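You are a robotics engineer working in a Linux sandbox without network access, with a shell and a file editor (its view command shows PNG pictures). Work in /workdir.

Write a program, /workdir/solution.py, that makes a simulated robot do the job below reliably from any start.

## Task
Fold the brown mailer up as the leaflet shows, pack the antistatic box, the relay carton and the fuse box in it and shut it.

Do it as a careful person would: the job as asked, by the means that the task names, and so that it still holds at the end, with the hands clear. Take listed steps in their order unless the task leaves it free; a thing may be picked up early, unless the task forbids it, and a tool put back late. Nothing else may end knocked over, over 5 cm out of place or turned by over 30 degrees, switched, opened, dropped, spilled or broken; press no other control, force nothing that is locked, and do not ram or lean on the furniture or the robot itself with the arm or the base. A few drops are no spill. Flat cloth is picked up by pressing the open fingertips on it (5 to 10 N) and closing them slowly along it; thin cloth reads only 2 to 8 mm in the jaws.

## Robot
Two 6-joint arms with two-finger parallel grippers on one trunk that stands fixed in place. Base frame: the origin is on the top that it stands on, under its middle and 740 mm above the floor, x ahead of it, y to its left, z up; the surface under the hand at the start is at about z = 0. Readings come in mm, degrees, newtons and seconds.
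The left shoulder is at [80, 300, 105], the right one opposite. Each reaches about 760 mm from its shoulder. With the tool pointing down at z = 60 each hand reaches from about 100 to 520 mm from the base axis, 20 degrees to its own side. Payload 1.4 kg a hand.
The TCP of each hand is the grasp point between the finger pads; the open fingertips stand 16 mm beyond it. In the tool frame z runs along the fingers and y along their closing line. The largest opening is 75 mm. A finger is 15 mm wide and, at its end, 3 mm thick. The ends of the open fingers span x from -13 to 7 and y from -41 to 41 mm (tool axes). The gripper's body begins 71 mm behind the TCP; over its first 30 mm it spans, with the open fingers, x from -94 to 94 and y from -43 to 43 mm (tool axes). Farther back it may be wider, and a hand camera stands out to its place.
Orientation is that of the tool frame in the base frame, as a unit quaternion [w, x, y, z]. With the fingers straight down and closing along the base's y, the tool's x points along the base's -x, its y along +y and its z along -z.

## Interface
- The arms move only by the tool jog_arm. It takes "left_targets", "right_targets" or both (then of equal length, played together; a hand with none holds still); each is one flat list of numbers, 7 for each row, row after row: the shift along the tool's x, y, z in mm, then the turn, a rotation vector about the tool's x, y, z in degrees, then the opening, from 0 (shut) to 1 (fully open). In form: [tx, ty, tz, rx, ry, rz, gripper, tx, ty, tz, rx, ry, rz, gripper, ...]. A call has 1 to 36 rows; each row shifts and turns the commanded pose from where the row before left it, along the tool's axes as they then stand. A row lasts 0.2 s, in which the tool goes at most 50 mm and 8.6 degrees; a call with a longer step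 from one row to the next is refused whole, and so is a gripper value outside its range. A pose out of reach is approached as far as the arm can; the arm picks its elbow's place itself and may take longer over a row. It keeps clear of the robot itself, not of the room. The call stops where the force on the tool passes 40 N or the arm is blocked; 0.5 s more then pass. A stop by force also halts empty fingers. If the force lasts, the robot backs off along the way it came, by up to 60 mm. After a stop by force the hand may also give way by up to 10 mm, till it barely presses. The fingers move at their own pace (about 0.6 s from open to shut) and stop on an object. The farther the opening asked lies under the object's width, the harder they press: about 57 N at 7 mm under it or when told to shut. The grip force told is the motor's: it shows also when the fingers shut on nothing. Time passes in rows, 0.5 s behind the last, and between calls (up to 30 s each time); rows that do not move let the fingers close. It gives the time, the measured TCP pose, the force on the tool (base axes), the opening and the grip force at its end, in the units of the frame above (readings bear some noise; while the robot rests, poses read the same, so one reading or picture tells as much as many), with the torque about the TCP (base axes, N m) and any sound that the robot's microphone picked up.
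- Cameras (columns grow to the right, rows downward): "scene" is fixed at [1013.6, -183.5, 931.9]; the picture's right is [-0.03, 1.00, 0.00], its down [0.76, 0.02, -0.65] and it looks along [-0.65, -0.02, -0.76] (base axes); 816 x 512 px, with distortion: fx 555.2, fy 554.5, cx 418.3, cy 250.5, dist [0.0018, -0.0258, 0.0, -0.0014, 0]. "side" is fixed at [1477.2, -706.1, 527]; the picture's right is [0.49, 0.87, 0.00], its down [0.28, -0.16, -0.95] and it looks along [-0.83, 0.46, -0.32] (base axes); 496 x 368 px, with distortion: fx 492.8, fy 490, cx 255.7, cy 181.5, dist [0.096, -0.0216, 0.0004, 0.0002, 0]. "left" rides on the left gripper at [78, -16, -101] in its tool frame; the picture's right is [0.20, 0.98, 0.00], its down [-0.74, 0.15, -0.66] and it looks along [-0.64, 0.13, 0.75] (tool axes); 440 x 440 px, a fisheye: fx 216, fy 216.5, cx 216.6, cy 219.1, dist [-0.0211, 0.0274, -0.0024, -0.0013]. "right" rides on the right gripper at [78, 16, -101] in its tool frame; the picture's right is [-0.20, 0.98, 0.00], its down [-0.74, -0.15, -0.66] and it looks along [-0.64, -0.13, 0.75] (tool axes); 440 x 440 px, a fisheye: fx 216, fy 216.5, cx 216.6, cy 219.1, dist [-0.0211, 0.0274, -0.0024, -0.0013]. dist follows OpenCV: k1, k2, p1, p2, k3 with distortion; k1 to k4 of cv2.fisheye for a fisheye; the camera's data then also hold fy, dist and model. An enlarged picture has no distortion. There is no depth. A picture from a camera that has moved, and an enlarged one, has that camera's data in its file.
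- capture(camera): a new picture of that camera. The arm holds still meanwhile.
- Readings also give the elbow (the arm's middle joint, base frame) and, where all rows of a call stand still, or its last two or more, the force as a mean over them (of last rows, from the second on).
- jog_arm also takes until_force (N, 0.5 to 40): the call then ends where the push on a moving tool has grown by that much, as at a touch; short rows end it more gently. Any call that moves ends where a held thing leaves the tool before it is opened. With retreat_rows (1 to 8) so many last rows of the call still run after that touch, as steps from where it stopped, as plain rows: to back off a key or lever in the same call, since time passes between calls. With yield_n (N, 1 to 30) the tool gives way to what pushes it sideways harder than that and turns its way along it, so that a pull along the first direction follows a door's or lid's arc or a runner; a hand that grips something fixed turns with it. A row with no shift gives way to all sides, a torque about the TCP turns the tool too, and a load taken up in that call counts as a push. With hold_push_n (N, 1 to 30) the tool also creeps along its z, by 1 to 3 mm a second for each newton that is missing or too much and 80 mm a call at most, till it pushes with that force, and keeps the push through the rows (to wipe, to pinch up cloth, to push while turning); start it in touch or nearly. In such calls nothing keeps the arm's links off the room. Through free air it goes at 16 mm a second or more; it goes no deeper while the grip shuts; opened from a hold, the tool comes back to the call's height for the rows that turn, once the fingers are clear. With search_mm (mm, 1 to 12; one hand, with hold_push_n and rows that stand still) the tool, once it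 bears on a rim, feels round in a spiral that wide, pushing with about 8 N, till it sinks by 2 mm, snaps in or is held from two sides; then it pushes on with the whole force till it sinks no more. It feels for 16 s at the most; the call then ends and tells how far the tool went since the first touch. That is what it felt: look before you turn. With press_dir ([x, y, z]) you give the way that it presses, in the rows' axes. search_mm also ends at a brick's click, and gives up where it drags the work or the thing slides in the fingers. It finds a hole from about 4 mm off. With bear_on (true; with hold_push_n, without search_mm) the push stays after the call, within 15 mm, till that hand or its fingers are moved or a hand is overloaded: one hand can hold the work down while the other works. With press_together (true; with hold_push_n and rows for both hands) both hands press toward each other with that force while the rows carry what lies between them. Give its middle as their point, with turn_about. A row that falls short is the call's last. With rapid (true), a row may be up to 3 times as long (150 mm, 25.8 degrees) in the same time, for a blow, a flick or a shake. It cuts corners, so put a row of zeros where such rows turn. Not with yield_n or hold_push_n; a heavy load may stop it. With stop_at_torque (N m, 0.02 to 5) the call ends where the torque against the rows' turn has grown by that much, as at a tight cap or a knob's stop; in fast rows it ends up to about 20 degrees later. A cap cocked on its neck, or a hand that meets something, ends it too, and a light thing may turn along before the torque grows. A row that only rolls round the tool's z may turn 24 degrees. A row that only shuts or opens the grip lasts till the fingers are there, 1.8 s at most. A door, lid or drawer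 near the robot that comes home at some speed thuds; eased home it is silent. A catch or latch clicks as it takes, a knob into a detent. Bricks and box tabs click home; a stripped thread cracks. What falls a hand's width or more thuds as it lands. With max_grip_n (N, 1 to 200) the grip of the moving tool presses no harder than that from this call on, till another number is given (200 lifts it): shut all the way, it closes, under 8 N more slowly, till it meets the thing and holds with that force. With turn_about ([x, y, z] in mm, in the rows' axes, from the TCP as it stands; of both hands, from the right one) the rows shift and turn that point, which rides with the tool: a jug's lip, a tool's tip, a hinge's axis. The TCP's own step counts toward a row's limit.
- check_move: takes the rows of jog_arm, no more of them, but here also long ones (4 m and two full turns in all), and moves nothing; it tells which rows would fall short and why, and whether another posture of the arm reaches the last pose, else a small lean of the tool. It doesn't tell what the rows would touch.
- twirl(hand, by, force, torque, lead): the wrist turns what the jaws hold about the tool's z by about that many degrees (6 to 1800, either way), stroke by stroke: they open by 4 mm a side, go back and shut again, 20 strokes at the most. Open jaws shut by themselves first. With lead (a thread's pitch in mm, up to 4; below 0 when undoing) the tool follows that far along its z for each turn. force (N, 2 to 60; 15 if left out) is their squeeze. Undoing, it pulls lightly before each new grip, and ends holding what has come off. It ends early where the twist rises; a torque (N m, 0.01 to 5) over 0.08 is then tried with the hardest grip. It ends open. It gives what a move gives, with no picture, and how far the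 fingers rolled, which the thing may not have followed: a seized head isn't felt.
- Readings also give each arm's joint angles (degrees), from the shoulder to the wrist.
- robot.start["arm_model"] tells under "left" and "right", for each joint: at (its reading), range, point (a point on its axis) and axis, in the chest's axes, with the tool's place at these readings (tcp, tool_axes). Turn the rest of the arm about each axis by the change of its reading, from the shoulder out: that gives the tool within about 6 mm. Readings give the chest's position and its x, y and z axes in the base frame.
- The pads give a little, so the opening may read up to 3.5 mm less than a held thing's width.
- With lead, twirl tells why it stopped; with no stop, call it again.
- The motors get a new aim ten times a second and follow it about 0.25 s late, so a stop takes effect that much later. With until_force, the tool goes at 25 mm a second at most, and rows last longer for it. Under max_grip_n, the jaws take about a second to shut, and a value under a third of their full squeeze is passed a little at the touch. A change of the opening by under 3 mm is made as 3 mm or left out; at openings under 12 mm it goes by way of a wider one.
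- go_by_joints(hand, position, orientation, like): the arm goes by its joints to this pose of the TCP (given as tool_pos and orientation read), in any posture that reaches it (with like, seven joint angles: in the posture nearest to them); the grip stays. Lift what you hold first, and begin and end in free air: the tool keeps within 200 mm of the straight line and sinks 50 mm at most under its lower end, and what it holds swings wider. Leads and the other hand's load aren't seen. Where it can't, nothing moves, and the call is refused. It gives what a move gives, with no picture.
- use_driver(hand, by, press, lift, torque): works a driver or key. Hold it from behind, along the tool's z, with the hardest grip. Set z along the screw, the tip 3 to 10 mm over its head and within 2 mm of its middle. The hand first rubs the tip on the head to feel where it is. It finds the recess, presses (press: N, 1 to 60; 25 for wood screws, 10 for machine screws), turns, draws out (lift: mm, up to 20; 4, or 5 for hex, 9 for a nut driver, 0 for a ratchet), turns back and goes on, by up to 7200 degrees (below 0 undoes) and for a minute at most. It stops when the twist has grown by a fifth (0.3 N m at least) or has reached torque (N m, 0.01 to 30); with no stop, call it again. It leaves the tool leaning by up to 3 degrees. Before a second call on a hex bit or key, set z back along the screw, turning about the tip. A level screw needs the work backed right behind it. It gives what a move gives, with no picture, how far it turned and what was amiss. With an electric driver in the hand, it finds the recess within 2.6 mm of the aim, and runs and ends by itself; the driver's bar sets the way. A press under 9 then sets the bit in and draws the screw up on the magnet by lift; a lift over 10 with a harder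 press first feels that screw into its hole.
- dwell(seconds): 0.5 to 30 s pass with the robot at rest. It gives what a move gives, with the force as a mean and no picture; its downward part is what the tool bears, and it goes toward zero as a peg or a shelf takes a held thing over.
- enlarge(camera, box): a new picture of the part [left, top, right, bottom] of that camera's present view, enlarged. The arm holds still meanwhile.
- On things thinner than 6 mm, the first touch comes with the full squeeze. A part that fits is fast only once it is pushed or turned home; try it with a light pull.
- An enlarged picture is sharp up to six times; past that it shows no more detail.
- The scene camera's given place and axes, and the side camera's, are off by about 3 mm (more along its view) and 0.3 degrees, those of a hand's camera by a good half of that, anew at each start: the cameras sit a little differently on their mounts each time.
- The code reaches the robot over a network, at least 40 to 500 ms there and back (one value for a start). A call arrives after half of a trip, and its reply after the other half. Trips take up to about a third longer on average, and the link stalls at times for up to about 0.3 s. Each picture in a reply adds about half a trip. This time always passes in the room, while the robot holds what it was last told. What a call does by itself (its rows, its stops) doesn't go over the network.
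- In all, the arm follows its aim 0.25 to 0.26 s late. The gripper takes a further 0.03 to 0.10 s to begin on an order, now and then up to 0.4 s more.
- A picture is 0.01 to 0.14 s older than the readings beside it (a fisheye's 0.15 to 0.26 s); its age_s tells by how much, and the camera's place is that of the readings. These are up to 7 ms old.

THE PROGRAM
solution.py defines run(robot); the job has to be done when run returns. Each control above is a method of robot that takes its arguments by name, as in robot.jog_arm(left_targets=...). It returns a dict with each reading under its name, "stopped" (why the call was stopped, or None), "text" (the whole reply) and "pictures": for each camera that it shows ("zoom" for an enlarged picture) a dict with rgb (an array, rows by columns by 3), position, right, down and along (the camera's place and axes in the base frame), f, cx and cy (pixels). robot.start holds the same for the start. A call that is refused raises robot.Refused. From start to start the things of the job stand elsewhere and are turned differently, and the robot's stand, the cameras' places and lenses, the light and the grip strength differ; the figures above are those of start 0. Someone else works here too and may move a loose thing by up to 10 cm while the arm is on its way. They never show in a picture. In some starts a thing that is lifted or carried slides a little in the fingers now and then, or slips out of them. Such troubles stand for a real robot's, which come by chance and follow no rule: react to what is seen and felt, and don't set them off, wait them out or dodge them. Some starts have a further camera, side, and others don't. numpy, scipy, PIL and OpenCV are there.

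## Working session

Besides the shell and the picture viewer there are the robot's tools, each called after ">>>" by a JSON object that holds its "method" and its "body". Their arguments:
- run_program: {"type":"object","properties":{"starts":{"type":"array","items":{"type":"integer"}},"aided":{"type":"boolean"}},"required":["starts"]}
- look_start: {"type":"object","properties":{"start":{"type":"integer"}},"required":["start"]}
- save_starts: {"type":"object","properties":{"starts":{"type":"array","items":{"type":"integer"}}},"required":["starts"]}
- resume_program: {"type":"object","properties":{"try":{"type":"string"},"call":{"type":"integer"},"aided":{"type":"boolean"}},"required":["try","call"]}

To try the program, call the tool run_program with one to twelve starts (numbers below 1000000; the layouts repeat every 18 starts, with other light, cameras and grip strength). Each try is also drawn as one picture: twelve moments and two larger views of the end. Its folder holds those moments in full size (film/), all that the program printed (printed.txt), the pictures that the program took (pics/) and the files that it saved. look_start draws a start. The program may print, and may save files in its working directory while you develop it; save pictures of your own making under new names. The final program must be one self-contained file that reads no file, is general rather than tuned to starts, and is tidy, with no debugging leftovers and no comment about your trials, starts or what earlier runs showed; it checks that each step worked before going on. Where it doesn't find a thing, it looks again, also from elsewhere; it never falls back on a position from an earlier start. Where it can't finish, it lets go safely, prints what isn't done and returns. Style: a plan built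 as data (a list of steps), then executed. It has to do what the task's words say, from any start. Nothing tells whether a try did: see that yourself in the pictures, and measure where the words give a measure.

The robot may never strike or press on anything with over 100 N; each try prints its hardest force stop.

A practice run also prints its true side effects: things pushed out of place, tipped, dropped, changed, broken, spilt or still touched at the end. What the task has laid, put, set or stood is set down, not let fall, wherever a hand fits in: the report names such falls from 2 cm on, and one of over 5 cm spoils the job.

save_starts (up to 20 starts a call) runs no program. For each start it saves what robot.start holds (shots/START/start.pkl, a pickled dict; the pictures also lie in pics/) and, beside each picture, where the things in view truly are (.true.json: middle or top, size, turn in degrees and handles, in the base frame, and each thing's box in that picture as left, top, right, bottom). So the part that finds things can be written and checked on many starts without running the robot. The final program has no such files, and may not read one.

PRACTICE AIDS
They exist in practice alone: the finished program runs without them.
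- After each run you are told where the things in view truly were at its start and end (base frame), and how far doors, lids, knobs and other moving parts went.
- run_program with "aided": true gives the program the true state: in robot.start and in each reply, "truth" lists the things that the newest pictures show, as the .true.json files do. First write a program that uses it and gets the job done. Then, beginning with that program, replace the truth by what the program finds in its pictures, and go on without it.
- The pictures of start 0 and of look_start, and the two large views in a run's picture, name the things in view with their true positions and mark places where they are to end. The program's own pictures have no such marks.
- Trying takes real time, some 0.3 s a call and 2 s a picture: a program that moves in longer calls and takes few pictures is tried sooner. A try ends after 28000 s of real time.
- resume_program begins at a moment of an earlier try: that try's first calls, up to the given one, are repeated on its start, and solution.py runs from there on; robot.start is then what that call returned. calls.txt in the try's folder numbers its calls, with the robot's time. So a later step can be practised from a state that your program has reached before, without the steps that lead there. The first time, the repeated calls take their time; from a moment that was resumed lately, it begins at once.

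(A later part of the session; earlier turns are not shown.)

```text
truly, at the end (base frame, mm): brown mailer middle [347.0, -41.0, 2.0], turned 90.0 degrees; fuse box middle [381.0, -94.0, 12.0], turned 93.0 degrees; brown mailer left wall top middle [347.0, -146.0, 69.0], turned to 93.7 degrees (shut 90.0, open 0.0); brown mailer right wall top middle [348.0, 64.0, 70.0], turned to 89.7 degrees (shut 90.0, open 0.0); brown mailer left outer wall middle [347.0, -150.0, 36.0], turned to 89.6 degrees (shut 90.0, open 0.0); brown mailer right outer wall middle [348.0, 67.0, 36.0], turned to 89.6 degrees (shut 90.0, open 0.0); brown mailer right front ear middle [385.0, 64.0, 35.0], turned to 89.6 degrees (shut 90.0, open 0.0); brown mailer left front ear middle [384.0, -147.0, 35.0], turned to 89.6 degrees (shut 90.0, open 0.0); brown mailer left lid wing middle [347.0, -137.0, 42.0], turned to 92.5 degrees (shut 90.0, open 0.0); brown mailer right lid wing middle [348.0, 55.0, 42.0], turned to 92.2 degrees (shut 90.0, open 0.0); brown mailer right inner wall middle [348.0, 60.0, 36.0], turned to 89.7 degrees (shut 90.0, open 0.0); brown mailer left inner wall middle [347.0, -143.0, 36.0], turned to 85.7 degrees (shut 90.0, open 0.0); brown mailer lid middle [347.0, -41.0, 67.0], turned to 90.9 degrees (shut 90.0, open 0.0); brown mailer front wall middle [414.0, -41.0, 35.0], turned to 89.3 degrees (shut 90.0, open 0.0); brown mailer tuck flap middle [411.0, -41.0, 34.0], turned to 88.7 degrees (shut 90.0, open 0.0); brown mailer back wall middle [282.0, -41.0, 36.0], turned to 91.1 degrees (shut 90.0, open 0.0)
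truly, parts that move: brown mailer left inner wall turns from 90 (shut) to 0 (open) degrees: 0 at the start, 0 to 116.5 on the way, 85.7 at the end; brown mailer right front ear turns from 90 (shut) to 0 (open) degrees: -0 at the start, -27 to 164.8 on the way, 89.6 at the end; brown mailer left wall top turns from 90 (shut) to 0 (open) degrees: 0 at the start, -2.2 to 98.5 on the way, 93.7 at the end; brown mailer front wall turns from 90 (shut) to 0 (open) degrees: 0 at the start, 0 to 146.4 on the way, 89.3 at the end; brown mailer left back ear turns from 90 (shut) to 0 (open) degrees: 0 at the start, -73.9 to 163.2 on the way, 89.6 at the end; brown mailer left outer wall turns from 90 (shut) to 0 (open) degrees: 0 at the start, -4.9 to 90.4 on the way, 89.6 at the end; brown mailer left lid wing turns from 90 (shut) to 0 (open) degrees: 0 at the start, -2.2 to 169.8 on the way, 92.5 at the end; brown mailer left front ear turns from 90 (shut) to 0 (open) degrees: -0 at the start, -27 to 152.2 on the way, 89.6 at the end

start 48: the program ran to its end; ended at 1635 s after 906 calls; force stops 0; side effects: none; picture: runs/067_start48/film.png
truly, at the start (base frame, mm): brown mailer middle [252.0, 260.0, 2.0], turned 111.0 degrees; antistatic box middle [365.0, -238.0, 9.0], turned 41.0 degrees; brown mailer inside top [249.0, 258.0, 3.0], turned 111.0 degrees; relay carton middle [203.0, -43.0, 9.0], turned -28.0 degrees; fuse box middle [346.0, -79.0, 9.0], turned 20.0 degrees; brown mailer front wall middle [346.0, 296.0, 2.0], turned to 0.0 degrees (shut 90.0, open 0.0); brown mailer left front ear middle [394.0, 170.0, 2.0], turned to -0.0 degrees (shut 90.0, open 0.0); brown mailer right front ear middle [296.0, 421.0, 2.0], turned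 to -0.0 degrees (shut 90.0, open 0.0); brown mailer left outer wall middle [304.0, 127.0, 2.0], turned to 0.0 degrees (shut 90.0, open 0.0); brown mailer right outer wall middle [201.0, 392.0, 2.0], turned to 0.0 degrees (shut 90.0, open 0.0); brown mailer left wall top middle [318.0, 92.0, 2.0], turned to 0.0 degrees (shut 90.0, open 0.0); brown mailer left inner wall middle [331.0, 58.0, 2.0], turned to 0.0 degrees (shut 90.0, open 0.0); brown mailer right wall top middle [187.0, 427.0, 2.0], turned to 0.0 degrees (shut 90.0, open 0.0); brown mailer back wall middle [159.0, 223.0, 2.0], turned to -0.0 degrees (shut 90.0, open 0.0); brown mailer left back ear middle [209.0, 98.0, 2.0], turned to 0.0 degrees (shut 90.0, open 0.0); brown mailer right inner wall middle [174.0, 462.0, 2.0], turned to 0.0 degrees (shut 90.0, open 0.0)
truly, at the end (base frame, mm): brown mailer middle [379.0, 23.0, 2.0], turned 95.0 degrees; antistatic box middle [348.0, -15.0, 12.0], turned 94.0 degrees; brown mailer inside top [375.0, 23.0, 3.0], turned 95.0 degrees; relay carton middle [400.0, 70.0, 12.0], turned 96.0 degrees; fuse box middle [411.0, -18.0, 12.0], turned 95.0 degrees; brown mailer left lid wing middle [391.0, -71.0, 85.0], turned to 94.6 degrees (shut 90.0, open 0.0); brown mailer left wall top middle [388.0, -82.0, 70.0], turned to 90.7 degrees (shut 90.0, open 0.0); brown mailer right lid wing middle [374.0, 119.0, 84.0], turned to 92.6 degrees (shut 90.0, open 0.0); brown mailer right wall top middle [369.0, 128.0, 69.0], turned to 94.1 degrees (shut 90.0, open 0.0); brown mailer left outer wall middle [389.0, -85.0, 36.0], turned to 89.6 degrees (shut 90.0, open 0.0); brown mailer left inner wall middle [388.0, -78.0, 36.0], turned to 88.6 degrees (shut 90.0, open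 0.0); brown mailer right outer wall middle [368.0, 131.0, 36.0], turned to 89.6 degrees (shut 90.0, open 0.0); brown mailer right inner wall middle [369.0, 124.0, 36.0], turned to 85.2 degrees (shut 90.0, open 0.0); brown mailer tuck flap middle [451.0, 30.0, 135.0], turned to 43.6 degrees (shut 90.0, open 0.0); brown mailer lid middle [368.0, 22.0, 105.0], turned to 55.5 degrees (shut 90.0, open 0.0); brown mailer front wall middle [444.0, 29.0, 35.0], turned to 90.7 degrees (shut 90.0, open 0.0)
truly, parts that move: brown mailer front wall turns from 90 (shut) to 0 (open) degrees: 0 at the start, 0 to 147.1 on the way, 90.7 at the end; brown mailer left front ear turns from 90 (shut) to 0 (open) degrees: -0 at the start, -27.9 to 164 on the way, 89.6 at the end; brown mailer right front ear turns from 90 (shut) to 0 (open) degrees: -0 at the start, -27.9 to 150.5 on the way, 89.6 at the end; brown mailer left outer wall turns from 90 (shut) to 0 (open) degrees: 0 at the start, -0.1 to 90.7 on the way, 89.6 at the end; brown mailer right outer wall turns from 90 (shut) to 0 (open) degrees: 0 at the start, -2 to 90.4 on the way, 89.6 at the end; brown mailer left wall top turns from 90 (shut) to 0 (open) degrees: 0 at the start, -1.4 to 98.7 on the way, 90.7 at the end; brown mailer left inner wall turns from 90 (shut) to 0 (open) degrees: 0 at the start, -0.1 to 114.5 on the way, 88.6 at the end; brown mailer right wall top turns from 90 (shut) to 0 (open) degrees: 0 at the start, -1.1 to 98.4 on the way, 94.1 at the end

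start 49: the program ran to its end; ended at 242 s after 169 calls; force stops 0; side effects: none; picture: runs/067_start49/film.png
truly, at the start (base frame, mm): brown mailer middle [255.0, 81.0, 2.0], turned 139.0 degrees; antistatic box middle [314.0, -328.0, 9.0], turned -46.0 degrees; brown mailer inside top [253.0, 78.0, 3.0], turned 139.0 degrees; relay carton middle [568.0, -166.0, 9.0], turned -147.0 degrees; fuse box middle [408.0, -397.0, 9.0], turned -17.0 degrees; brown mailer front wall middle [321.0, 156.0, 2.0], turned to 0.0 degrees (shut 90.0, open 0.0); brown mailer right front ear middle [219.0, 244.0, 2.0], turned to 0.0 degrees (shut 90.0, open 0.0); brown mailer left front ear middle [422.0, 67.0, 2.0], turned to 0.0 degrees (shut 90.0, open 0.0); brown mailer left lid wing middle [216.0, -151.0, 2.0], turned to 0.0 degrees (shut 90.0, open 0.0); brown mailer left inner wall middle [418.0, -62.0, 2.0], turned to 0.0 degrees (shut 90.0, open 0.0); brown mailer left back ear middle [292.0, -83.0, 2.0], turned to 0.0 degrees (shut 90.0, open 0.0); brown mailer left wall top middle [391.0, -38.0, 2.0], turned to 0.0 degrees (shut 90.0, open 0.0); brown mailer right outer wall middle [148.0, 174.0, 2.0], turned to 0.0 degrees (shut 90.0, open 0.0); brown mailer left outer wall middle [363.0, -13.0, 2.0], turned to 0.0 degrees (shut 90.0, open 0.0); brown mailer right wall top middle [120.0, 199.0, 2.0], turned to 0.0 degrees (shut 90.0, open 0.0); brown mailer right inner wall middle [92.0, 223.0, 2.0], turned to 0.0 degrees (shut 90.0, open 0.0)
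truly, at the end (base frame, mm): brown mailer middle [384.0, -68.0, 2.0], turned 101.0 degrees; antistatic box middle [279.0, -546.0, 9.0], turned -12.0 degrees; brown mailer inside top [381.0, -69.0, 3.0], turned 101.0 degrees; relay carton middle [199.0, -461.0, 9.0], turned 76.0 degrees; fuse box middle [408.0, -397.0, 9.0], turned -17.0 degrees; brown mailer left inner wall middle [428.0, -280.0, 2.0], turned to 0.1 degrees (shut 90.0, open 0.0); brown mailer left wall top middle [420.0, -244.0, 2.0], turned to 0.2 degrees (shut 90.0, open 0.0); brown mailer left outer wall middle [413.0, -208.0, 2.0], turned to -0.0 degrees (shut 90.0, open 0.0); brown mailer left front ear middle [509.0, -181.0, 2.0], turned to 0.1 degrees (shut 90.0, open 0.0); brown mailer right inner wall middle [341.0, 144.0, 2.0], turned to -0.0 degrees (shut 90.0, open 0.0); brown mailer right wall top middle [349.0, 108.0, 2.0], turned to 0.5 degrees (shut 90.0, open 0.0); brown mailer right outer wall middle [356.0, 72.0, 2.0], turned to 0.0 degrees (shut 90.0, open 0.0); brown mailer left back ear middle [314.0, -220.0, 2.0], turned to 0.2 degrees (shut 90.0, open 0.0); brown mailer right front ear middle [455.0, 84.0, 2.0], turned to 0.2 degrees (shut 90.0, open 0.0); brown mailer right back ear middle [260.0, 44.0, 2.0], turned to 0.2 degrees (shut 90.0, open 0.0); brown mailer front wall middle [483.0, -48.0, 2.0], turned to 0.1 degrees (shut 90.0, open 0.0)
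truly, parts that move: brown mailer front wall turns from 90 (shut) to 0 (open) degrees: 0 at the start, -0.1 to 0.1 on the way, 0.1 at the end; brown mailer right front ear turns from 90 (shut) to 0 (open) degrees: 0 at the start, 0 to 0.2 on the way, 0.2 at the end; brown mailer left front ear turns from 90 (shut) to 0 (open) degrees: 0 at the start, 0 to 0.1 on the way, 0.1 at the end; brown mailer left lid wing turns from 90 (shut) to 0 (open) degrees: 0 at the start, 0 to 0.1 on the way, 0.1 at the end; brown mailer left inner wall turns from 90 (shut) to 0 (open) degrees: 0 at the start, 0 to 0.1 on the way, 0.1 at the end; brown mailer left back ear turns from 90 (shut) to 0 (open) degrees: 0 at the start, 0 to 0.2 on the way, 0.2 at the end; brown mailer left wall top turns from 90 (shut) to 0 (open) degrees: 0 at the start, -0.1 to 0.2 on the way, 0.2 at the end; brown mailer right outer wall turns from 90 (shut) to 0 (open) degrees: 0 at the start, 0 to 0.1 on the way, 0 at the end

start 50: the program ran to its end; ended at 1298 s after 732 calls; force stops 0; side effects: none; picture: runs/067_start50/film.png
truly, at the start (base frame, mm): brown mailer middle [244.0, 217.0, 2.0], turned 101.0 degrees; antistatic box middle [307.0, -188.0, 9.0], turned 122.0 degrees; brown mailer inside top [240.0, 216.0, 3.0], turned 101.0 degrees; relay carton middle [394.0, -3.0, 9.0], turned -66.0 degrees; fuse box middle [135.0, -90.0, 9.0], turned 77.0 degrees; brown mailer front wall middle [342.0, 236.0, 2.0], turned to 0.0 degrees (shut 90.0, open 0.0); brown mailer right front ear middle [316.0, 368.0, 2.0], turned to -0.0 degrees (shut 90.0, open 0.0); brown mailer right outer wall middle [217.0, 357.0, 2.0], turned to 0.0 degrees (shut 90.0, open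 0.0); brown mailer left front ear middle [366.0, 103.0, 2.0], turned to -0.0 degrees (shut 90.0, open 0.0); brown mailer right wall top middle [210.0, 394.0, 2.0], turned to 0.0 degrees (shut 90.0, open 0.0); brown mailer right inner wall middle [203.0, 430.0, 2.0], turned to 0.0 degrees (shut 90.0, open 0.0); brown mailer left outer wall middle [270.0, 77.0, 2.0], turned to 0.0 degrees (shut 90.0, open 0.0); brown mailer back wall middle [145.0, 198.0, 2.0], turned to -0.0 degrees (shut 90.0, open 0.0); brown mailer right back ear middle [121.0, 331.0, 2.0], turned to 0.0 degrees (shut 90.0, open 0.0); brown mailer left wall top middle [277.0, 40.0, 2.0], turned to 0.0 degrees (shut 90.0, open 0.0); brown mailer left inner wall middle [284.0, 4.0, 2.0], turned to 0.0 degrees (shut 90.0, open 0.0)
truly, at the end (base frame, mm): brown mailer middle [339.0, 46.0, 2.0], turned 91.0 degrees; antistatic box middle [309.0, 14.0, 12.0], turned 87.0 degrees; brown mailer inside top [335.0, 46.0, 3.0], turned 91.0 degrees; relay carton middle [365.0, 96.0, 12.0], turned 91.0 degrees; fuse box middle [369.0, 1.0, 12.0], turned 91.0 degrees; brown mailer right wall top middle [338.0, 151.0, 69.0], turned to 93.8 degrees (shut 90.0, open 0.0); brown mailer left wall top middle [341.0, -59.0, 69.0], turned to 91.2 degrees (shut 90.0, open 0.0); brown mailer right outer wall middle [338.0, 155.0, 36.0], turned to 89.6 degrees (shut 90.0, open 0.0); brown mailer left outer wall middle [341.0, -62.0, 36.0], turned to 89.6 degrees (shut 90.0, open 0.0); brown mailer left lid wing middle [341.0, -50.0, 42.0], turned to 92.3 degrees (shut 90.0, open 0.0); brown mailer right lid wing middle [338.0, 141.0, 42.0], turned to 95.0 degrees (shut 90.0, open 0.0); brown mailer right inner wall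 middle [338.0, 147.0, 36.0], turned to 85.5 degrees (shut 90.0, open 0.0); brown mailer left inner wall middle [341.0, -55.0, 36.0], turned to 88.2 degrees (shut 90.0, open 0.0); brown mailer lid middle [339.0, 46.0, 67.0], turned to 90.9 degrees (shut 90.0, open 0.0); brown mailer front wall middle [406.0, 47.0, 35.0], turned to 89.2 degrees (shut 90.0, open 0.0); brown mailer tuck flap middle [403.0, 47.0, 34.0], turned to 88.7 degrees (shut 90.0, open 0.0)
truly, parts that move: brown mailer front wall turns from 90 (shut) to 0 (open) degrees: 0 at the start, 0 to 147.6 on the way, 89.2 at the end; brown mailer right front ear turns from 90 (shut) to 0 (open) degrees: -0 at the start, -29.1 to 151 on the way, 89.6 at the end; brown mailer right outer wall turns from 90 (shut) to 0 (open) degrees: 0 at the start, -1 to 90.4 on the way, 89.6 at the end; brown mailer left front ear turns from 90 (shut) to 0 (open) degrees: -0 at the start, -29.1 to 161.6 on the way, 89.6 at the end; brown mailer right wall top turns from 90 (shut) to 0 (open) degrees: 0 at the start, -1.6 to 98.5 on the way, 93.8 at the end; brown mailer right inner wall turns from 90 (shut) to 0 (open) degrees: 0 at the start, 0 to 116.2 on the way, 85.5 at the end; brown mailer left outer wall turns from 90 (shut) to 0 (open) degrees: 0 at the start, -0.1 to 90.5 on the way, 89.6 at the end; brown mailer back wall turns from 90 (shut) to 0 (open) degrees: -0 at the start, -0.1 to 91.1 on the way, 90.3 at the end

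start 51: the program ran to its end; ended at 1177 s after 691 calls; force stops 0; side effects: none; picture: runs/067_start51/film.png
truly, at the start (base frame, mm): brown mailer middle [282.0, 257.0, 2.0], turned 82.0 degrees; antistatic box middle [331.0, -174.0, 9.0], turned 116.0 degrees; brown mailer inside top [278.0, 257.0, 3.0], turned 82.0 degrees; relay carton middle [134.0, -42.0, 9.0], turned -96.0 degrees; fuse box middle [219.0, -155.0, 9.0], turned 1.0 degrees; brown mailer front wall middle [381.0, 243.0, 2.0], turned to 0.0 degrees (shut 90.0, open 0.0); brown mailer right front ear middle [399.0, 376.0, 2.0], turned to -0.0 degrees (shut 90.0, open 0.0); brown mailer right outer wall middle [301.0, 398.0, 2.0], turned to 0.0 degrees (shut 90.0, open 0.0); brown mailer right wall top middle [307.0, 435.0, 2.0], turned to 0.0 degrees (shut 90.0, open 0.0); brown mailer left front ear middle [361.0, 109.0, 2.0], turned to -0.0 degrees (shut 90.0, open 0.0); brown mailer right inner wall middle [312.0, 471.0, 2.0], turned to 0.0 degrees (shut 90.0, open 0.0); brown mailer back wall middle [182.0, 271.0, 2.0], turned to -0.0 degrees (shut 90.0, open 0.0); brown mailer right back ear middle [202.0, 404.0, 2.0], turned to 0.0 degrees (shut 90.0, open 0.0); brown mailer left outer wall middle [262.0, 116.0, 2.0], turned to 0.0 degrees (shut 90.0, open 0.0); brown mailer left wall top middle [256.0, 79.0, 2.0], turned to 0.0 degrees (shut 90.0, open 0.0); brown mailer left back ear middle [164.0, 137.0, 2.0], turned to 0.0 degrees (shut 90.0, open 0.0)
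truly, at the end (base frame, mm): relay carton middle [383.0, 86.0, 12.0], turned -89.0 degrees; brown mailer left wall top middle [353.0, -64.0, 69.0], turned to 92.9 degrees (shut 90.0, open 0.0); brown mailer right wall top middle [355.0, 146.0, 69.0], turned to 93.5 degrees (shut 90.0, open 0.0); brown mailer left outer wall middle [353.0, -68.0, 36.0], turned to 89.6 degrees (shut 90.0, open 0.0); brown mailer right outer wall middle [355.0, 149.0, 36.0], turned to 89.6 degrees (shut 90.0, open 0.0); brown mailer right front ear middle [391.0, 146.0, 35.0], turned to 89.6 degrees (shut 90.0, open 0.0); brown mailer left lid wing middle [353.0, -56.0, 42.0], turned to 91.0 degrees (shut 90.0, open 0.0); brown mailer right lid wing middle [354.0, 138.0, 42.0], turned to 90.2 degrees (shut 90.0, open 0.0); brown mailer left inner wall middle [353.0, -60.0, 36.0], turned to 86.5 degrees (shut 90.0, open 0.0); brown mailer right inner wall middle [355.0, 142.0, 36.0], turned to 85.9 degrees (shut 90.0, open 0.0); brown mailer lid middle [353.0, 41.0, 67.0], turned to 91.0 degrees (shut 90.0, open 0.0); brown mailer front wall middle [421.0, 40.0, 35.0], turned to 89.3 degrees (shut 90.0, open 0.0); brown mailer tuck flap middle [418.0, 40.0, 34.0], turned to 88.7 degrees (shut 90.0, open 0.0); brown mailer back wall middle [288.0, 42.0, 36.0], turned to 91.1 degrees (shut 90.0, open 0.0)
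truly, parts that move: brown mailer front wall turns from 90 (shut) to 0 (open) degrees: 0 at the start, 0 to 146.3 on the way, 89.3 at the end; brown mailer right front ear turns from 90 (shut) to 0 (open) degrees: -0 at the start, -26.6 to 152.3 on the way, 89.6 at the end; brown mailer right outer wall turns from 90 (shut) to 0 (open) degrees: 0 at the start, -3.6 to 90.4 on the way, 89.6 at the end; brown mailer right wall top turns from 90 (shut) to 0 (open) degrees: 0 at the start, -1.3 to 98.2 on the way, 93.5 at the end; brown mailer left front ear turns from 90 (shut) to 0 (open) degrees: -0 at the start, -26.6 to 163.5 on the way, 89.6 at the end; brown mailer right inner wall turns from 90 (shut) to 0 (open) degrees: 0 at the start, 0 to 114.6 on the way, 85.9 at the end; brown mailer back wall turns from 90 (shut) to 0 (open) degrees: -0 at the start, -0.1 to 91.1 on the way, 91.1 at the end; brown mailer right back ear turns from 90 (shut) to 0 (open) degrees: 0 at the start, -72.4 to 164.7 on the way, 89.6 at the end

start 52: the program ran to its end; ended at 546 s after 318 calls; force stops 0; side effects: none; picture: runs/067_start52/film.png
truly, at the start (base frame, mm): brown mailer middle [326.0, 269.0, 2.0], turned 71.0 degrees; antistatic box middle [86.0, 96.0, 9.0], turned 172.0 degrees; brown mailer inside top [322.0, 270.0, 3.0], turned 71.0 degrees; relay carton middle [379.0, -155.0, 9.0], turned 18.0 degrees; fuse box middle [441.0, -42.0, 9.0], turned 98.0 degrees; brown mailer front wall middle [421.0, 236.0, 2.0], turned to 0.0 degrees (shut 90.0, open 0.0); brown mailer right front ear middle [464.0, 364.0, 2.0], turned to -0.0 degrees (shut 90.0, open 0.0); brown mailer right outer wall middle [372.0, 404.0, 2.0], turned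 to 0.0 degrees (shut 90.0, open 0.0); brown mailer right wall top middle [384.0, 439.0, 2.0], turned to 0.0 degrees (shut 90.0, open 0.0); brown mailer back wall middle [231.0, 302.0, 2.0], turned to -0.0 degrees (shut 90.0, open 0.0); brown mailer right inner wall middle [396.0, 474.0, 2.0], turned to 0.0 degrees (shut 90.0, open 0.0); brown mailer right back ear middle [276.0, 429.0, 2.0], turned to 0.0 degrees (shut 90.0, open 0.0); brown mailer left front ear middle [376.0, 109.0, 2.0], turned to -0.0 degrees (shut 90.0, open 0.0); brown mailer left outer wall middle [280.0, 134.0, 2.0], turned to 0.0 degrees (shut 90.0, open 0.0); brown mailer left wall top middle [268.0, 99.0, 2.0], turned to 0.0 degrees (shut 90.0, open 0.0); brown mailer left back ear middle [189.0, 173.0, 2.0], turned to 0.0 degrees (shut 90.0, open 0.0)
truly, at the end (base frame, mm): brown mailer middle [214.0, 32.0, 2.0], turned 107.0 degrees; antistatic box middle [289.0, -326.0, 9.0], turned 179.0 degrees; brown mailer inside top [210.0, 31.0, 3.0], turned 107.0 degrees; relay carton middle [393.0, -325.0, 9.0], turned 0.0 degrees; fuse box middle [431.0, -261.0, 9.0], turned 29.0 degrees; brown mailer left lid wing middle [152.0, -115.0, 130.0], turned to 6.5 degrees (shut 90.0, open 0.0); brown mailer right lid wing middle [77.0, 118.0, 128.0], turned to 0.0 degrees (shut 90.0, open 0.0); brown mailer right front ear middle [255.0, 182.0, 33.0], turned to -30.3 degrees (shut 90.0, open 0.0); brown mailer right inner wall middle [149.0, 239.0, 2.0], turned to 0.3 degrees (shut 90.0, open 0.0); brown mailer right wall top middle [160.0, 204.0, 2.0], turned to 0.2 degrees (shut 90.0, open 0.0); brown mailer left front ear middle [333.0, -68.0, 33.0], turned to -30.4 degrees (shut 90.0,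 open 0.0); brown mailer left inner wall middle [278.0, -175.0, 2.0], turned to -0.0 degrees (shut 90.0, open 0.0); brown mailer left wall top middle [267.0, -140.0, 2.0], turned to 0.2 degrees (shut 90.0, open 0.0); brown mailer right outer wall middle [172.0, 168.0, 2.0], turned to -0.0 degrees (shut 90.0, open 0.0); brown mailer left outer wall middle [256.0, -104.0, 2.0], turned to 0.0 degrees (shut 90.0, open 0.0); brown mailer right back ear middle [91.0, 130.0, 31.0], turned to -34.5 degrees (shut 90.0, open 0.0)
truly, parts that move: brown mailer front wall turns from 90 (shut) to 0 (open) degrees: 0 at the start, 0 to 134.8 on the way, 86.4 at the end; brown mailer right front ear turns from 90 (shut) to 0 (open) degrees: -0 at the start, -30.6 to 1.6 on the way, -30.3 at the end; brown mailer right outer wall turns from 90 (shut) to 0 (open) degrees: 0 at the start, -3.4 to 1.6 on the way, -0 at the end; brown mailer right wall top turns from 90 (shut) to 0 (open) degrees: 0 at the start, 0 to 9.4 on the way, 0.2 at the end; brown mailer back wall turns from 90 (shut) to 0 (open) degrees: -0 at the start, -0.1 to 82 on the way, 81.7 at the end; brown mailer right inner wall turns from 90 (shut) to 0 (open) degrees: 0 at the start, -0.1 to 6.6 on the way, 0.3 at the end; brown mailer right back ear turns from 90 (shut) to 0 (open) degrees: 0 at the start, -75.3 to 0.3 on the way, -34.5 at the end; brown mailer left front ear turns from 90 (shut) to 0 (open) degrees: -0 at the start, -30.6 to 0.7 on the way, -30.4 at the end

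start 53: the program ran to its end; ended at 1068 s after 657 calls; force stops 0; side effects: none; picture: runs/067_start53/film.png
truly, at the start (base frame, mm): brown mailer middle [305.0, 212.0, 2.0], turned 83.0 degrees; antistatic box middle [364.0, -275.0, 9.0], turned -27.0 degrees; brown mailer inside top [301.0, 212.0, 3.0], turned 83.0 degrees; relay carton middle [409.0, -85.0, 9.0], turned -151.0 degrees; fuse box middle [131.0, -38.0, 9.0], turned 134.0 degrees; brown mailer right front ear middle [420.0, 333.0, 2.0], turned to -0.0 degrees (shut 90.0, open 0.0); brown mailer right outer wall middle [323.0, 353.0, 2.0], turned to 0.0 degrees (shut 90.0, open 0.0); brown mailer front wall middle [404.0, 199.0, 2.0], turned to 0.0 degrees (shut 90.0, open 0.0); brown mailer right wall top middle [328.0, 390.0, 2.0], turned to 0.0 degrees (shut 90.0, open 0.0); brown mailer right inner wall middle [332.0, 427.0, 2.0], turned to 0.0 degrees (shut 90.0, open 0.0); brown mailer right back ear middle [224.0, 358.0, 2.0], turned to 0.0 degrees (shut 90.0, open 0.0); brown mailer back wall middle [205.0, 225.0, 2.0], turned to -0.0 degrees (shut 90.0, open 0.0); brown mailer left front ear middle [386.0, 66.0, 2.0], turned to -0.0 degrees (shut 90.0, open 0.0); brown mailer left outer wall middle [287.0, 71.0, 2.0], turned to 0.0 degrees (shut 90.0, open 0.0); brown mailer right lid wing middle [121.0, 359.0, 2.0], turned to 0.0 degrees (shut 90.0, open 0.0); brown mailer left wall top middle [282.0, 34.0, 2.0], turned to 0.0 degrees (shut 90.0, open 0.0)
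truly, at the end (base frame, mm): brown mailer middle [345.0, 41.0, 2.0], turned 88.0 degrees; antistatic box middle [312.0, 10.0, 12.0], turned 85.0 degrees; brown mailer inside top [341.0, 41.0, 3.0], turned 88.0 degrees; relay carton middle [374.0, 85.0, 12.0], turned -91.0 degrees; fuse box middle [372.0, -7.0, 12.0], turned -93.0 degrees; brown mailer right wall top middle [349.0, 146.0, 69.0], turned to 93.2 degrees (shut 90.0, open 0.0); brown mailer left wall top middle [342.0, -65.0, 69.0], turned to 93.0 degrees (shut 90.0, open 0.0); brown mailer right outer wall middle [349.0, 149.0, 36.0], turned to 89.6 degrees (shut 90.0, open 0.0); brown mailer right lid wing middle [349.0, 137.0, 42.0], turned to 91.9 degrees (shut 90.0, open 0.0); brown mailer left outer wall middle [342.0, -68.0, 36.0], turned to 89.6 degrees (shut 90.0, open 0.0); brown mailer right inner wall middle [349.0, 142.0, 36.0], turned to 86.2 degrees (shut 90.0, open 0.0); brown mailer left lid wing middle [342.0, -56.0, 42.0], turned to 91.6 degrees (shut 90.0, open 0.0); brown mailer left inner wall middle [342.0, -61.0, 36.0], turned to 86.4 degrees (shut 90.0, open 0.0); brown mailer lid middle [345.0, 41.0, 67.0], turned to 91.0 degrees (shut 90.0, open 0.0); brown mailer front wall middle [412.0, 38.0, 35.0], turned to 89.3 degrees (shut 90.0, open 0.0); brown mailer tuck flap middle [409.0, 38.0, 34.0], turned to 88.7 degrees (shut 90.0, open 0.0)
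truly, parts that move: brown mailer right front ear turns from 90 (shut) to 0 (open) degrees: -0 at the start, -56.2 to 152.1 on the way, 89.6 at the end; brown mailer right outer wall turns from 90 (shut) to 0 (open) degrees: 0 at the start, -4.7 to 90.4 on the way, 89.6 at the end; brown mailer front wall turns from 90 (shut) to 0 (open) degrees: 0 at the start, 0 to 155 on the way, 89.3 at the end; brown mailer right wall top turns from 90 (shut) to 0 (open) degrees: 0 at the start, -1 to 98.9 on the way, 93.2 at the end; brown mailer right inner wall turns from 90 (shut) to 0 (open) degrees: 0 at the start, 0 to 115 on the way, 86.2 at the end; brown mailer right back ear turns from 90 (shut) to 0 (open) degrees: 0 at the start, -71.9 to 166.4 on the way, 89.6 at the end; brown mailer back wall turns from 90 (shut) to 0 (open) degrees: -0 at the start, -0.1 to 91.1 on the way, 91.1 at the end; brown mailer left front ear turns from 90 (shut) to 0 (open) degrees: -0 at the start, -56.2 to 153.5 on the way, 89.6 at the end
```

```bash
cd /workdir; for s in 42 43 44 45 46 47 48 49 50 51 52 53; do echo "== $s: $(grep -vE '^(   \.| look|#|  spot| calib)' runs/067_start$s/out.txt | cut -c1-110 | tr '\n' '|')"; done; for s in 46 42; do echo == $s; sed -n '/^#25/,$p' runs/067_start$s/out.txt | cut -c1-190 | head -48; done
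```

```text
== 42:   NOTE c143 left hand out of reach, approached as far as the arm can: row 1 (row 1: the arm can't take that po|pry up a lid wing: the arm stopped: out of reach|  NOTE c367 heard: click, click|  NOTE c430 left hand out of reach, approached as far as the arm can: row 1 (row 1: the arm can't take that po|pry up a side panel: the arm stopped: out of reach|  NOTE c495 heard: click, click|FAILED tuck the lid in|
== 43:   NOTE c262 left hand out of reach, approached as far as the arm can: row 1 (row 1: the arm can't take that po|pry up the front wall: the arm stopped: out of reach|  NOTE c424 heard: click, click|  NOTE c526 heard: click, click|FAILED tuck the lid in|
== 44:   NOTE c317 heard: click, click|  NOTE c417 stopped in row 1 (left hand): the force on the tool passed its limit at 40 N (the readings are fro|  NOTE c421 heard: click, click|crease the tuck flap: the hands can't slide the mailer from where it lies|crease the tuck flap: the hands can't slide the mailer from where it lies|crease the tuck flap: the hands can't slide the mailer from where it lies|FAILED crease the tuck flap|
== 45:   NOTE c52 stopped in row 6 (right hand): the force on the tool passed its limit at 40 N (the readings are fro|  NOTE c295 heard: click, click|  NOTE c403 heard: click, click|  NOTE c466 stopped in row 6 (right hand): the force on the tool passed its limit at 40 N (the readings are fr|FAILED pack the relay carton|
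== 46:   NOTE c323 heard: click, click|  NOTE c439 heard: click, click|  NOTE c656 stopped in row 1 (right hand): the held thing left the tool; the commanded pose is now the measure|END c682 t=1232|
== 47:   NOTE c203 right hand out of reach, approached as far as the arm can: row 1 (row 1: the arm can't take that p|pry up the front wall: the arm stopped: out of reach|  NOTE c334 heard: click, click|  NOTE c439 heard: click, click|END c668 t=1235|
== 48:   NOTE c379 heard: click, click|  NOTE c495 heard: click, click|FAILED tuck the lid in|
== 49:   NOTE c114 right hand out of reach, approached as far as the arm can: row 1 (row 1: the arm can't take that p|pry up a lid wing: the arm stopped: out of reach|  REFUSED jog_arm row 1 steps farther than a row can; nothing moved|pry up a lid wing: the move was refused: row 1 steps farther than a row can; nothing moved|  NOTE c154 right hand out of reach, approached as far as the arm can: row 1 (row 1: the arm can't take that p|pry up a lid wing: the arm stopped: out of reach|FAILED pry up a lid wing|
== 50:   NOTE c335 heard: click, click|  NOTE c450 heard: click, click|  NOTE c665 stopped in row 4 (right hand): the held thing left the tool; the commanded pose is now the measure|  REFUSED jog_arm row 1 steps farther than a row can; nothing moved|tuck the lid in: the move was refused: row 1 steps farther than a row can; nothing moved|  REFUSED jog_arm row 1 steps farther than a row can; nothing moved|tuck the lid in: the move was refused: row 1 steps farther than a row can; nothing moved|  NOTE c717 stopped in row 2 (right hand): the held thing left the tool; the commanded pose is now the measure|END c732 t=1296|
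== 51:   NOTE c205 left hand out of reach, approached as far as the arm can: row 1 (row 1: the arm can't take that po|pry up the front wall: the arm stopped: out of reach|  NOTE c357 heard: click, click|  NOTE c469 heard: click, click|END c691 t=1176|
== 52:   NOTE c230 stopped in row 23 (left hand): the arm was blocked (hand on something outside); the commanded pose|raise the front wall: the arm stopped: stopped in row 23 (left hand): the arm was blocked (hand on something o|  NOTE c241 left hand out of reach, approached as far as the arm can: row 14 (row 14: joint 4 at its end (1 is|raise the front wall: the arm stopped: out of reach|push the mailer out: the hands can't slide the mailer from where it lies|push the mailer out: the hands can't slide the mailer from where it lies|push the mailer out: the hands can't slide the mailer from where it lies|FAILED push the mailer out|
== 53:   NOTE c316 heard: click, click|  NOTE c425 heard: click, click|END c657 t=1067|
== 46
#25 tuck the lid in c632 t=1151
   . rim c637 l(96,-45,67) e(3,1,-6) o18.1 g0 N19/2 t+=95 t-=93 I+=85 I-=87 (0.8,2.1,-0.0)
   . lid c643 r(1,10,190) e(-1,-6,5) o69.9 g0 F1.7,-16.7,212.4/0.8,36.4,167.0 N19/4 t+=95 L=17 t-=93 I+=85 I-=87 (0.8,2.1,-0.0)
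   . fold 56.82766145004807 c644 r(1,18,192) e(-1,-5,4) o60.0 g0 F1.0,-3.8,212.9/0.5,39.9,171.9 N18/1 t+=95 L=15 t-=93 I+=85 I-=87 (0.8,2.1,-0.0)
   . fold 72 c645 r(2,19,186) e(0,-2,2) o56.2 g1 F2.4,-4.2,202.2/2.3,42.0,170.2 N17/3 t+=95 L=16 t-=93 I+=85 I-=87 T=70 (0.8,2.1,-0.0)
   . fold 87 c646 r(2,16,183) e(-0,-4,3) o51.3 g1 F2.3,-6.6,194.1/1.8,39.5,171.6 N18/2 t+=95 L=18 t-=93 I+=85 I-=87 T=81 (0.8,2.1,-0.0)
   . fold 102 c647 r(2,15,181) e(-1,-7,5) o43.5 g1 F1.9,-5.6,187.4/1.5,35.8,174.1 N18/4 t+=95 L=18 t-=93 I+=85 I-=87 T=93 (0.8,2.1,-0.0)
   . fold 117 c648 r(1,15,179) e(-2,-8,8) o32.7 g1 F1.0,-0.8,182.0/0.3,31.5,176.9 N19/5 t+=95 L=19 t-=92 I+=85 I-=87 T=106 (0.8,2.1,-0.0)
   . fold 120 c649 r(1,23,177) e(-1,-1,6) o30.2 g1 F1.2,7.6,178.7/1.2,37.7,176.0 N17/4 t+=95 L=17 t-=92 I+=85 I-=87 T=122 (0.8,2.1,-0.0)
   . lid 26 c650 r(1,5,168) e(-1,-3,5) o27.4 g1 F1.1,-8.3,167.0/1.1,19.1,168.7 N19/4 t+=95 L=26 t-=92 I+=85 I-=87 T=122 (0.8,2.1,-0.0)
   . lid 35 c651 r(2,-8,156) e(-1,-3,3) o27.6 g2 F1.5,-21.8,153.0/1.6,5.1,159.0 N18/5 t+=95 L=35 t-=92 I+=85 I-=87 T=123 (0.8,2.1,-0.0)
   . lid 43 c652 r(2,-19,145) e(-1,-3,3) o27.6 g2 F1.6,-31.7,140.1/1.7,-5.9,149.8 N18/5 t+=95 L=43 t-=92 I+=85 I-=87 T=123 (0.8,2.1,-0.0)
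   . lid 52 c654 r(3,-14,121) e(1,12,-7) o27.9 g5 F3.5,-25.4,113.2/3.4,-2.4,129.1 N1/2 t+=94 L=58 t-=92 I+=85 I-=87 T=121 (-0.4,26.2,-1.0)
   . lid 61 c655 r(5,-21,109) e(2,13,-3) o27.7 g3 F4.8,-31.1,99.7/4.3,-11.2,119.0 N2/3 t+=94 L=64 t-=92 I+=85 I-=87 T=120 (-0.4,26.2,-1.0)
  NOTE c656 stopped in row 1 (right hand): the held thing left the tool; the commanded pose is now the measured one
   . lid 70 c657 r(5,-29,98) e(2,10,2) o27.9 g4 F4.6,-37.9,86.7/4.4,-20.5,108.5 N2/4 t+=94 L=70 t-=92 I+=85 I-=87 T=115 (-0.4,24.2,-1.0)
   . open 38 c658 r(2,-34,98) e(-0,11,2) o38.2 g1 F2.3,-49.3,86.4/2.0,-19.1,109.7 N1/3 t+=94 L=70 t-=92 I+=85 I-=87 T=103 (0.6,25.1,-0.0)
   . open 52 c659 r(2,-43,96) e(-0,10,-2) o52.2 g1 F2.2,-67.2,86.8/2.2,-18.7,106.1 N1/3 t+=94 L=72 t-=92 I+=85 I-=87 T=102 (0.6,24.1,-0.0)
   . open 70 c660 r(0,-58,106) e(-2,4,-2) o70.1 g0 F-0.1,-93.3,105.4/0.6,-23.2,106.3 N2/2 t+=94 L=73 t-=92 I+=85 I-=87 T=102 (-0.5,22.2,-0.0)
   . down 90 c661 r(3,-61,90) e(2,1,-4) o70.1 g0 F3.2,-96.3,90.1/3.5,-26.2,90.3 N1/2 t+=94 L=81 t-=92 I+=85 I-=87 T=97 (-0.5,22.2,-0.0)
   . down 80 c662 r(3,-62,80) e(1,0,-4) o70.1 g0 F2.8,-96.7,80.4/3.0,-26.6,80.4 N1/2 t+=94 L=86 t-=92 I+=85 I-=87 T=93 (-0.5,22.2,-0.0)
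   . down 71 c663 r(1,-63,74) e(-1,-1,-1) o70.1 g0 F1.3,-98.0,74.2/1.1,-27.9,73.9 N1/2 t+=94 L=90 t-=92 I+=85 I-=87 T=90 (-0.5,22.2,-0.0)
 look35 0.86 t=1217 M=(353,35,92) moved(-0.7,19.7,0.3) err(-0.2,-2.5,0.4) L=86[91] T=79[89]
#26 press the lid home c671 t=1217
 look36 0.85 t=1232 M=(353,36,92) moved(0.2,0.1,0.0) err(0.1,-2.3,0.4) L=86[91] T=79[89]
END c682 t=1232
== 42
#25 tuck the lid in c679 t=1226
   . rim c684 l(96,-44,68) e(3,2,-5) o18.0 g0 N17/2 t+=95 I+=86 I-=90 t-=89 (1.2,1.9,-0.2)
   . lid c691 r(1,11,191) e(-1,-5,5) o72.0 g1 F1.5,-15.0,215.7/0.9,37.9,166.8 N17/3 t+=95 I+=86 I-=90 t-=89 L=17 (1.2,1.9,-0.2)
   . fold 51.86122456686002 c692 r(0,21,194) e(-2,-3,4) o61.9 g0 F0.2,-0.8,216.6/0.1,42.5,172.4 N17/1 t+=95 I+=86 I-=90 t-=89 L=14 (1.2,1.9,-0.2)
   . fold 72 c693 r(4,21,184) e(2,0,-0) o55.9 g0 F3.8,-1.9,199.6/3.9,44.5,168.5 N18/2 t+=95 I+=86 I-=90 t-=89 L=21 T=57 (1.2,1.9,-0.2)
   . fold 87 c694 r(3,20,179) e(1,-1,-1) o51.1 g0 F3.2,-3.5,190.2/2.9,42.7,168.2 N16/2 t+=95 I+=86 I-=90 t-=89 L=27 T=57 (1.2,1.9,-0.2)
   . fold 102 c695 r(2,17,178) e(-0,-5,2) o43.2 g1 F1.9,-3.5,184.4/1.9,37.8,171.7 N15/2 t+=95 I+=86 I-=90 t-=89 L=31 (1.2,1.9,-0.2)
   . fold 117 c696 r(6,34,158) e(4,11,-13) o34.1 g0 F6.2,17.2,159.3/6.4,51.3,157.5 N17/4 t+=95 I+=86 I-=90 t-=89 L=29 (1.2,1.9,-0.2)
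   . fold 120 c697 r(6,30,157) e(4,6,-14) o30.0 g0 F6.0,15.3,157.8/6.0,45.3,156.9 N18/3 t+=95 I+=86 I-=90 t-=89 L=30 (1.2,1.9,-0.2)
   . lid 26 c698 r(4,14,161) e(1,5,-2) o26.9 g0 F3.7,0.2,159.8/3.6,26.9,162.6 N17/4 t+=95 I+=86 I-=90 t-=89 L=36 (0.1,-0.1,0.8)
   . lid 35 c699 r(1,-4,156) e(-1,1,3) o26.9 g0 F1.0,-17.2,152.8/1.0,8.9,159.3 N17/3 t+=95 I+=85 I-=90 t-=89 W+=97 L=44 (0.1,-0.1,0.8)
   . lid 43 c700 r(2,-13,153) e(-1,3,12) o26.6 g0 F1.6,-25.8,148.6/1.8,-1.0,158.3 N16/6 t+=95 I+=85 I-=90 t-=89 W+=98 L=46 (-1.0,-5.1,2.8)
   . lid 52 c702 r(-3,-37,129) e(-5,-11,1) o26.9 g0 F-2.7,-49.3,122.7/-2.4,-25.3,134.8 N1/3 t+=94 I+=86 I-=90 t-=89 L=63 (1.9,-13.1,6.8)
   . lid 61 c703 r(-3,-44,119) e(-5,-10,6) o26.9 g0 F-3.5,-55.2,110.8/-3.0,-33.4,126.6 N1/3 t+=94 I+=86 I-=90 t-=89 L=70 (1.9,-13.1,6.8)
   . lid 70 c704 r(-0,-45,105) e(-3,-5,10) o26.9 g0 F-0.8,-54.0,95.7/-0.0,-35.5,115.2 N4/2 t+=94 I+=86 I-=90 t-=89 L=77 (1.9,-13.1,6.8)
   . open 38 c705 r(1,-45,96) e(-1,1,-1) o37.9 g0 F1.0,-60.6,85.1/1.1,-29.1,106.3 N1/4 t+=94 I+=86 I-=90 t-=89 L=84 (0.9,-13.1,6.8)
   . open 52 c706 r(2,-57,97) e(0,-4,-2) o51.8 g0 F2.6,-81.9,89.0/2.2,-32.7,105.0 N1/3 t+=94 I+=86 I-=90 t-=89 L=82 (0.9,-13.1,6.8)
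   . open 70 c707 r(3,-65,105) e(1,-3,-3) o69.8 g0 F2.8,-99.5,104.9/2.4,-29.7,104.2 N1/1 t+=94 I+=86 I-=90 t-=89 L=68 (0.9,-13.1,6.8)
   . down 90 c708 r(4,-61,93) e(2,1,-2) o69.8 g0 F3.8,-95.4,92.6/4.0,-25.6,92.7 N1/2 t+=94 I+=86 I-=90 t-=89 L=75 (0.9,-13.1,6.8)
   . down 80 c709 r(3,-61,83) e(1,1,-1) o69.8 g0 F2.9,-96.3,83.5/2.8,-26.5,83.4 N1/3 t+=94 I+=86 I-=90 t-=89 L=82 (0.9,-13.1,6.8)
   . down 71 c710 r(1,-62,79) e(-0,-0,3) o69.8 g0 F1.4,-97.1,78.7/1.3,-27.3,78.3 N1/5 t+=94 I+=86 I-=90 t-=89 L=86 (0.9,-13.1,6.8)
 look38 0.86 t=1292 M=(381,24,97) moved(-1.0,-14.3,6.6) err(-1.0,-1.2,0.8) L=54[54] T=46[45]
   . slide [105 -25  71] [-105  -25   71] [ 20.  -25.8   0. ] [15.3  4.4  0. ] z [np.float64(50.0), np.float64(66.0)] c721 N3/8 t+=94 I+=86 I-=90 t-=89 (14.6,33.6,-9.8)
   . slide [105 -25  71] [-105  -25   71] [  6.8 -13.3   0. ] [14.4  6.2  0. ] z [np.float64(51.0), np.float64(65.0)] c722 N4/7 t+=94 I+=86 I-=90 t-=89 (15.3,31.5,-10.8)
   . slide [105 -25  71] [-105  -25   71] [  0.1 -12.9   0. ] [13.5  7.   0. ] z [np.float64(51.0), np.float64(65.0)] c723 N6/9 t+=94 I+=86 I-=90 t-=89 (14.8,27.5,-11.8)
 look39 0.87 t=1316 M=(362,34,88) moved(-1.1,3.1,-1.9) err(-0.4,-2.0,-0.2)
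   . rim c733 l(94,-38,70) e(1,0,-3) o36.0 g0 F93.9,-55.7,70.0/93.9,-19.7,70.0 N19/1 t+=95 I+=86 I-=90 t-=89 (-6.7,4.9,0.2)
   . pinch c735 r(66,-71,136) e(-2,1,-1) o2.2 g52 N19/1 t+=95 I+=86 I-=90 t-=89 (-6.7,4.9,0.2)
   . tuck 60 c737 r(68,75,224) e(0,-5,6) o2.2 g52 N18/3 t+=95 I+=86 I-=90 t-=89 L=-13 T=56 (-6.7,4.9,0.2)
   . tuck 90 c738 r(68,66,207) e(-0,-4,4) o2.2 g52 N19/2 t+=95 I+=86 I-=90 t-=89 L=-12 T=86 (-6.7,4.9,0.2)
   . tuck 115 c739 r(66,59,198) e(-2,-10,10) o2.4 g52 N18/6 t+=95 I+=85 I-=90 t-=89 L=-1 T=97 (-6.8,7.9,-1.8)
 look40 0.85 t=1356 M=(355,27,87) moved(-7.2,7.5,-1.0) err(-0.4,-0.4,0.9) L=4[5] T=54[54]
   . rim c753 l(95,-46,68) e(3,-0,-5) o18.2 g0 N16/1 t+=95 I+=85 I-=90 t-=89 (0.4,0.4,-0.9)
   . lid c758 r(3,13,186) e(1,-3,0) o70.8 g0 F3.3,-13.8,209.7/2.8,38.9,162.5 N16/2 t+=95 I+=85 I-=90 t-=89 L=19 (0.4,0.4,-0.9)
   . fold 53.61425672796774 c759 r(3,22,189) e(1,-1,-1) o61.0 g0 F3.2,0.2,210.5/2.8,43.6,167.7 N16/2 t+=95 I+=85 I-=90 t-=89 L=16 (0.4,0.4,0.1)
   . fold 72 c760 r(6,22,176) e(3,1,-9) o55.9 g0 F5.4,-1.4,190.8/5.9,45.5,160.5 N16/1 t+=95 I+=85 I-=90 t-=89 L=27 (0.4,0.4,0.1)
   . fold 87 c761 r(5,23,172) e(3,2,-8) o50.9 g0 F5.2,-0.7,182.8/5.6,45.7,162.0 N17/3 t+=95 I+=85 I-=90 t-=89 L=31 (0.4,0.4,0.1)
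   . fold 102 c762 r(6,24,166) e(4,2,-9) o43.0 g0 F5.9,3.2,171.8/5.9,44.8,160.8 N15/1 t+=95 I+=85 I-=90 t-=89 L=33 (0.4,0.4,0.1)
   . fold 117 c763 r(5,26,166) e(2,2,-5) o33.8 g0 F4.6,8.9,168.1/4.6,42.5,164.9 N15/1 t+=95 I+=85 I-=90 t-=89 L=31 (0.4,0.4,0.1)
   . fold 120 c764 r(4,26,167) e(2,2,-4) o30.0 g0 F4.3,10.6,167.8/4.2,40.6,165.9 N16/1 t+=95 I+=85 I-=90 t-=89 L=30 (0.4,0.4,0.1)
   . lid 26 c765 r(1,10,165) e(-1,1,2) o26.9 g0 F0.7,-3.2,164.4/0.9,23.6,166.4 N16/6 t+=95 I+=85 I-=90 t-=89 L=36 (0.4,0.4,0.1)
   . lid 35 c766 r(-0,-5,156) e(-2,-0,4) o26.9 g0 F-0.1,-18.4,153.5/0.0,7.9,159.3 N17/2 t+=95 I+=85 I-=90 t-=89 W+=96 L=45 (0.4,0.4,0.1)
   . lid 43 c767 r(1,-10,155) e(-1,6,13) o26.4 g0 F0.5,-21.9,149.7/1.1,2.6,159.6 N16/5 t+=95 I+=85 I-=90 t-=89 W+=97 L=47 (0.4,0.4,0.1)
   . lid 52 c769 r(-0,-36,130) e(-2,-10,2) o26.6 g0 F-0.1,-47.9,123.8/-0.0,-24.3,136.2 N1/3 t+=95 I+=85 I-=90 t-=89 L=63 (-0.3,-8.6,1.1)
   . lid 61 c770 r(-0,-43,119) e(-3,-9,6) o26.6 g0 F-0.5,-54.0,110.6/-0.2,-32.7,126.5 N2/3 t+=95 I+=85 I-=90 t-=89 L=70 (-0.3,-8.6,1.1)
   . lid 70 c771 r(-1,-46,106) e(-3,-6,10) o26.9 g0 F-1.6,-55.4,95.9/-0.7,-36.8,115.2 N3/1 t+=95 I+=85 I-=90 t-=89 L=77 (-0.3,-8.6,1.1)
   . open 38 c772 r(0,-43,98) e(-2,3,2) o37.7 g0 F-0.0,-58.1,87.6/0.3,-27.0,108.9 N1/5 t+=95 I+=85 I-=90 t-=89 L=82 (-1.3,-8.7,1.1)
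   . open 52 c773 r(1,-60,99) e(-1,-7,0) o51.6 g0 F1.6,-84.7,90.8/1.0,-35.8,107.1 N2/3 t+=94 I+=85 I-=90 t-=89 L=76 (-1.2,-9.7,1.1)
```

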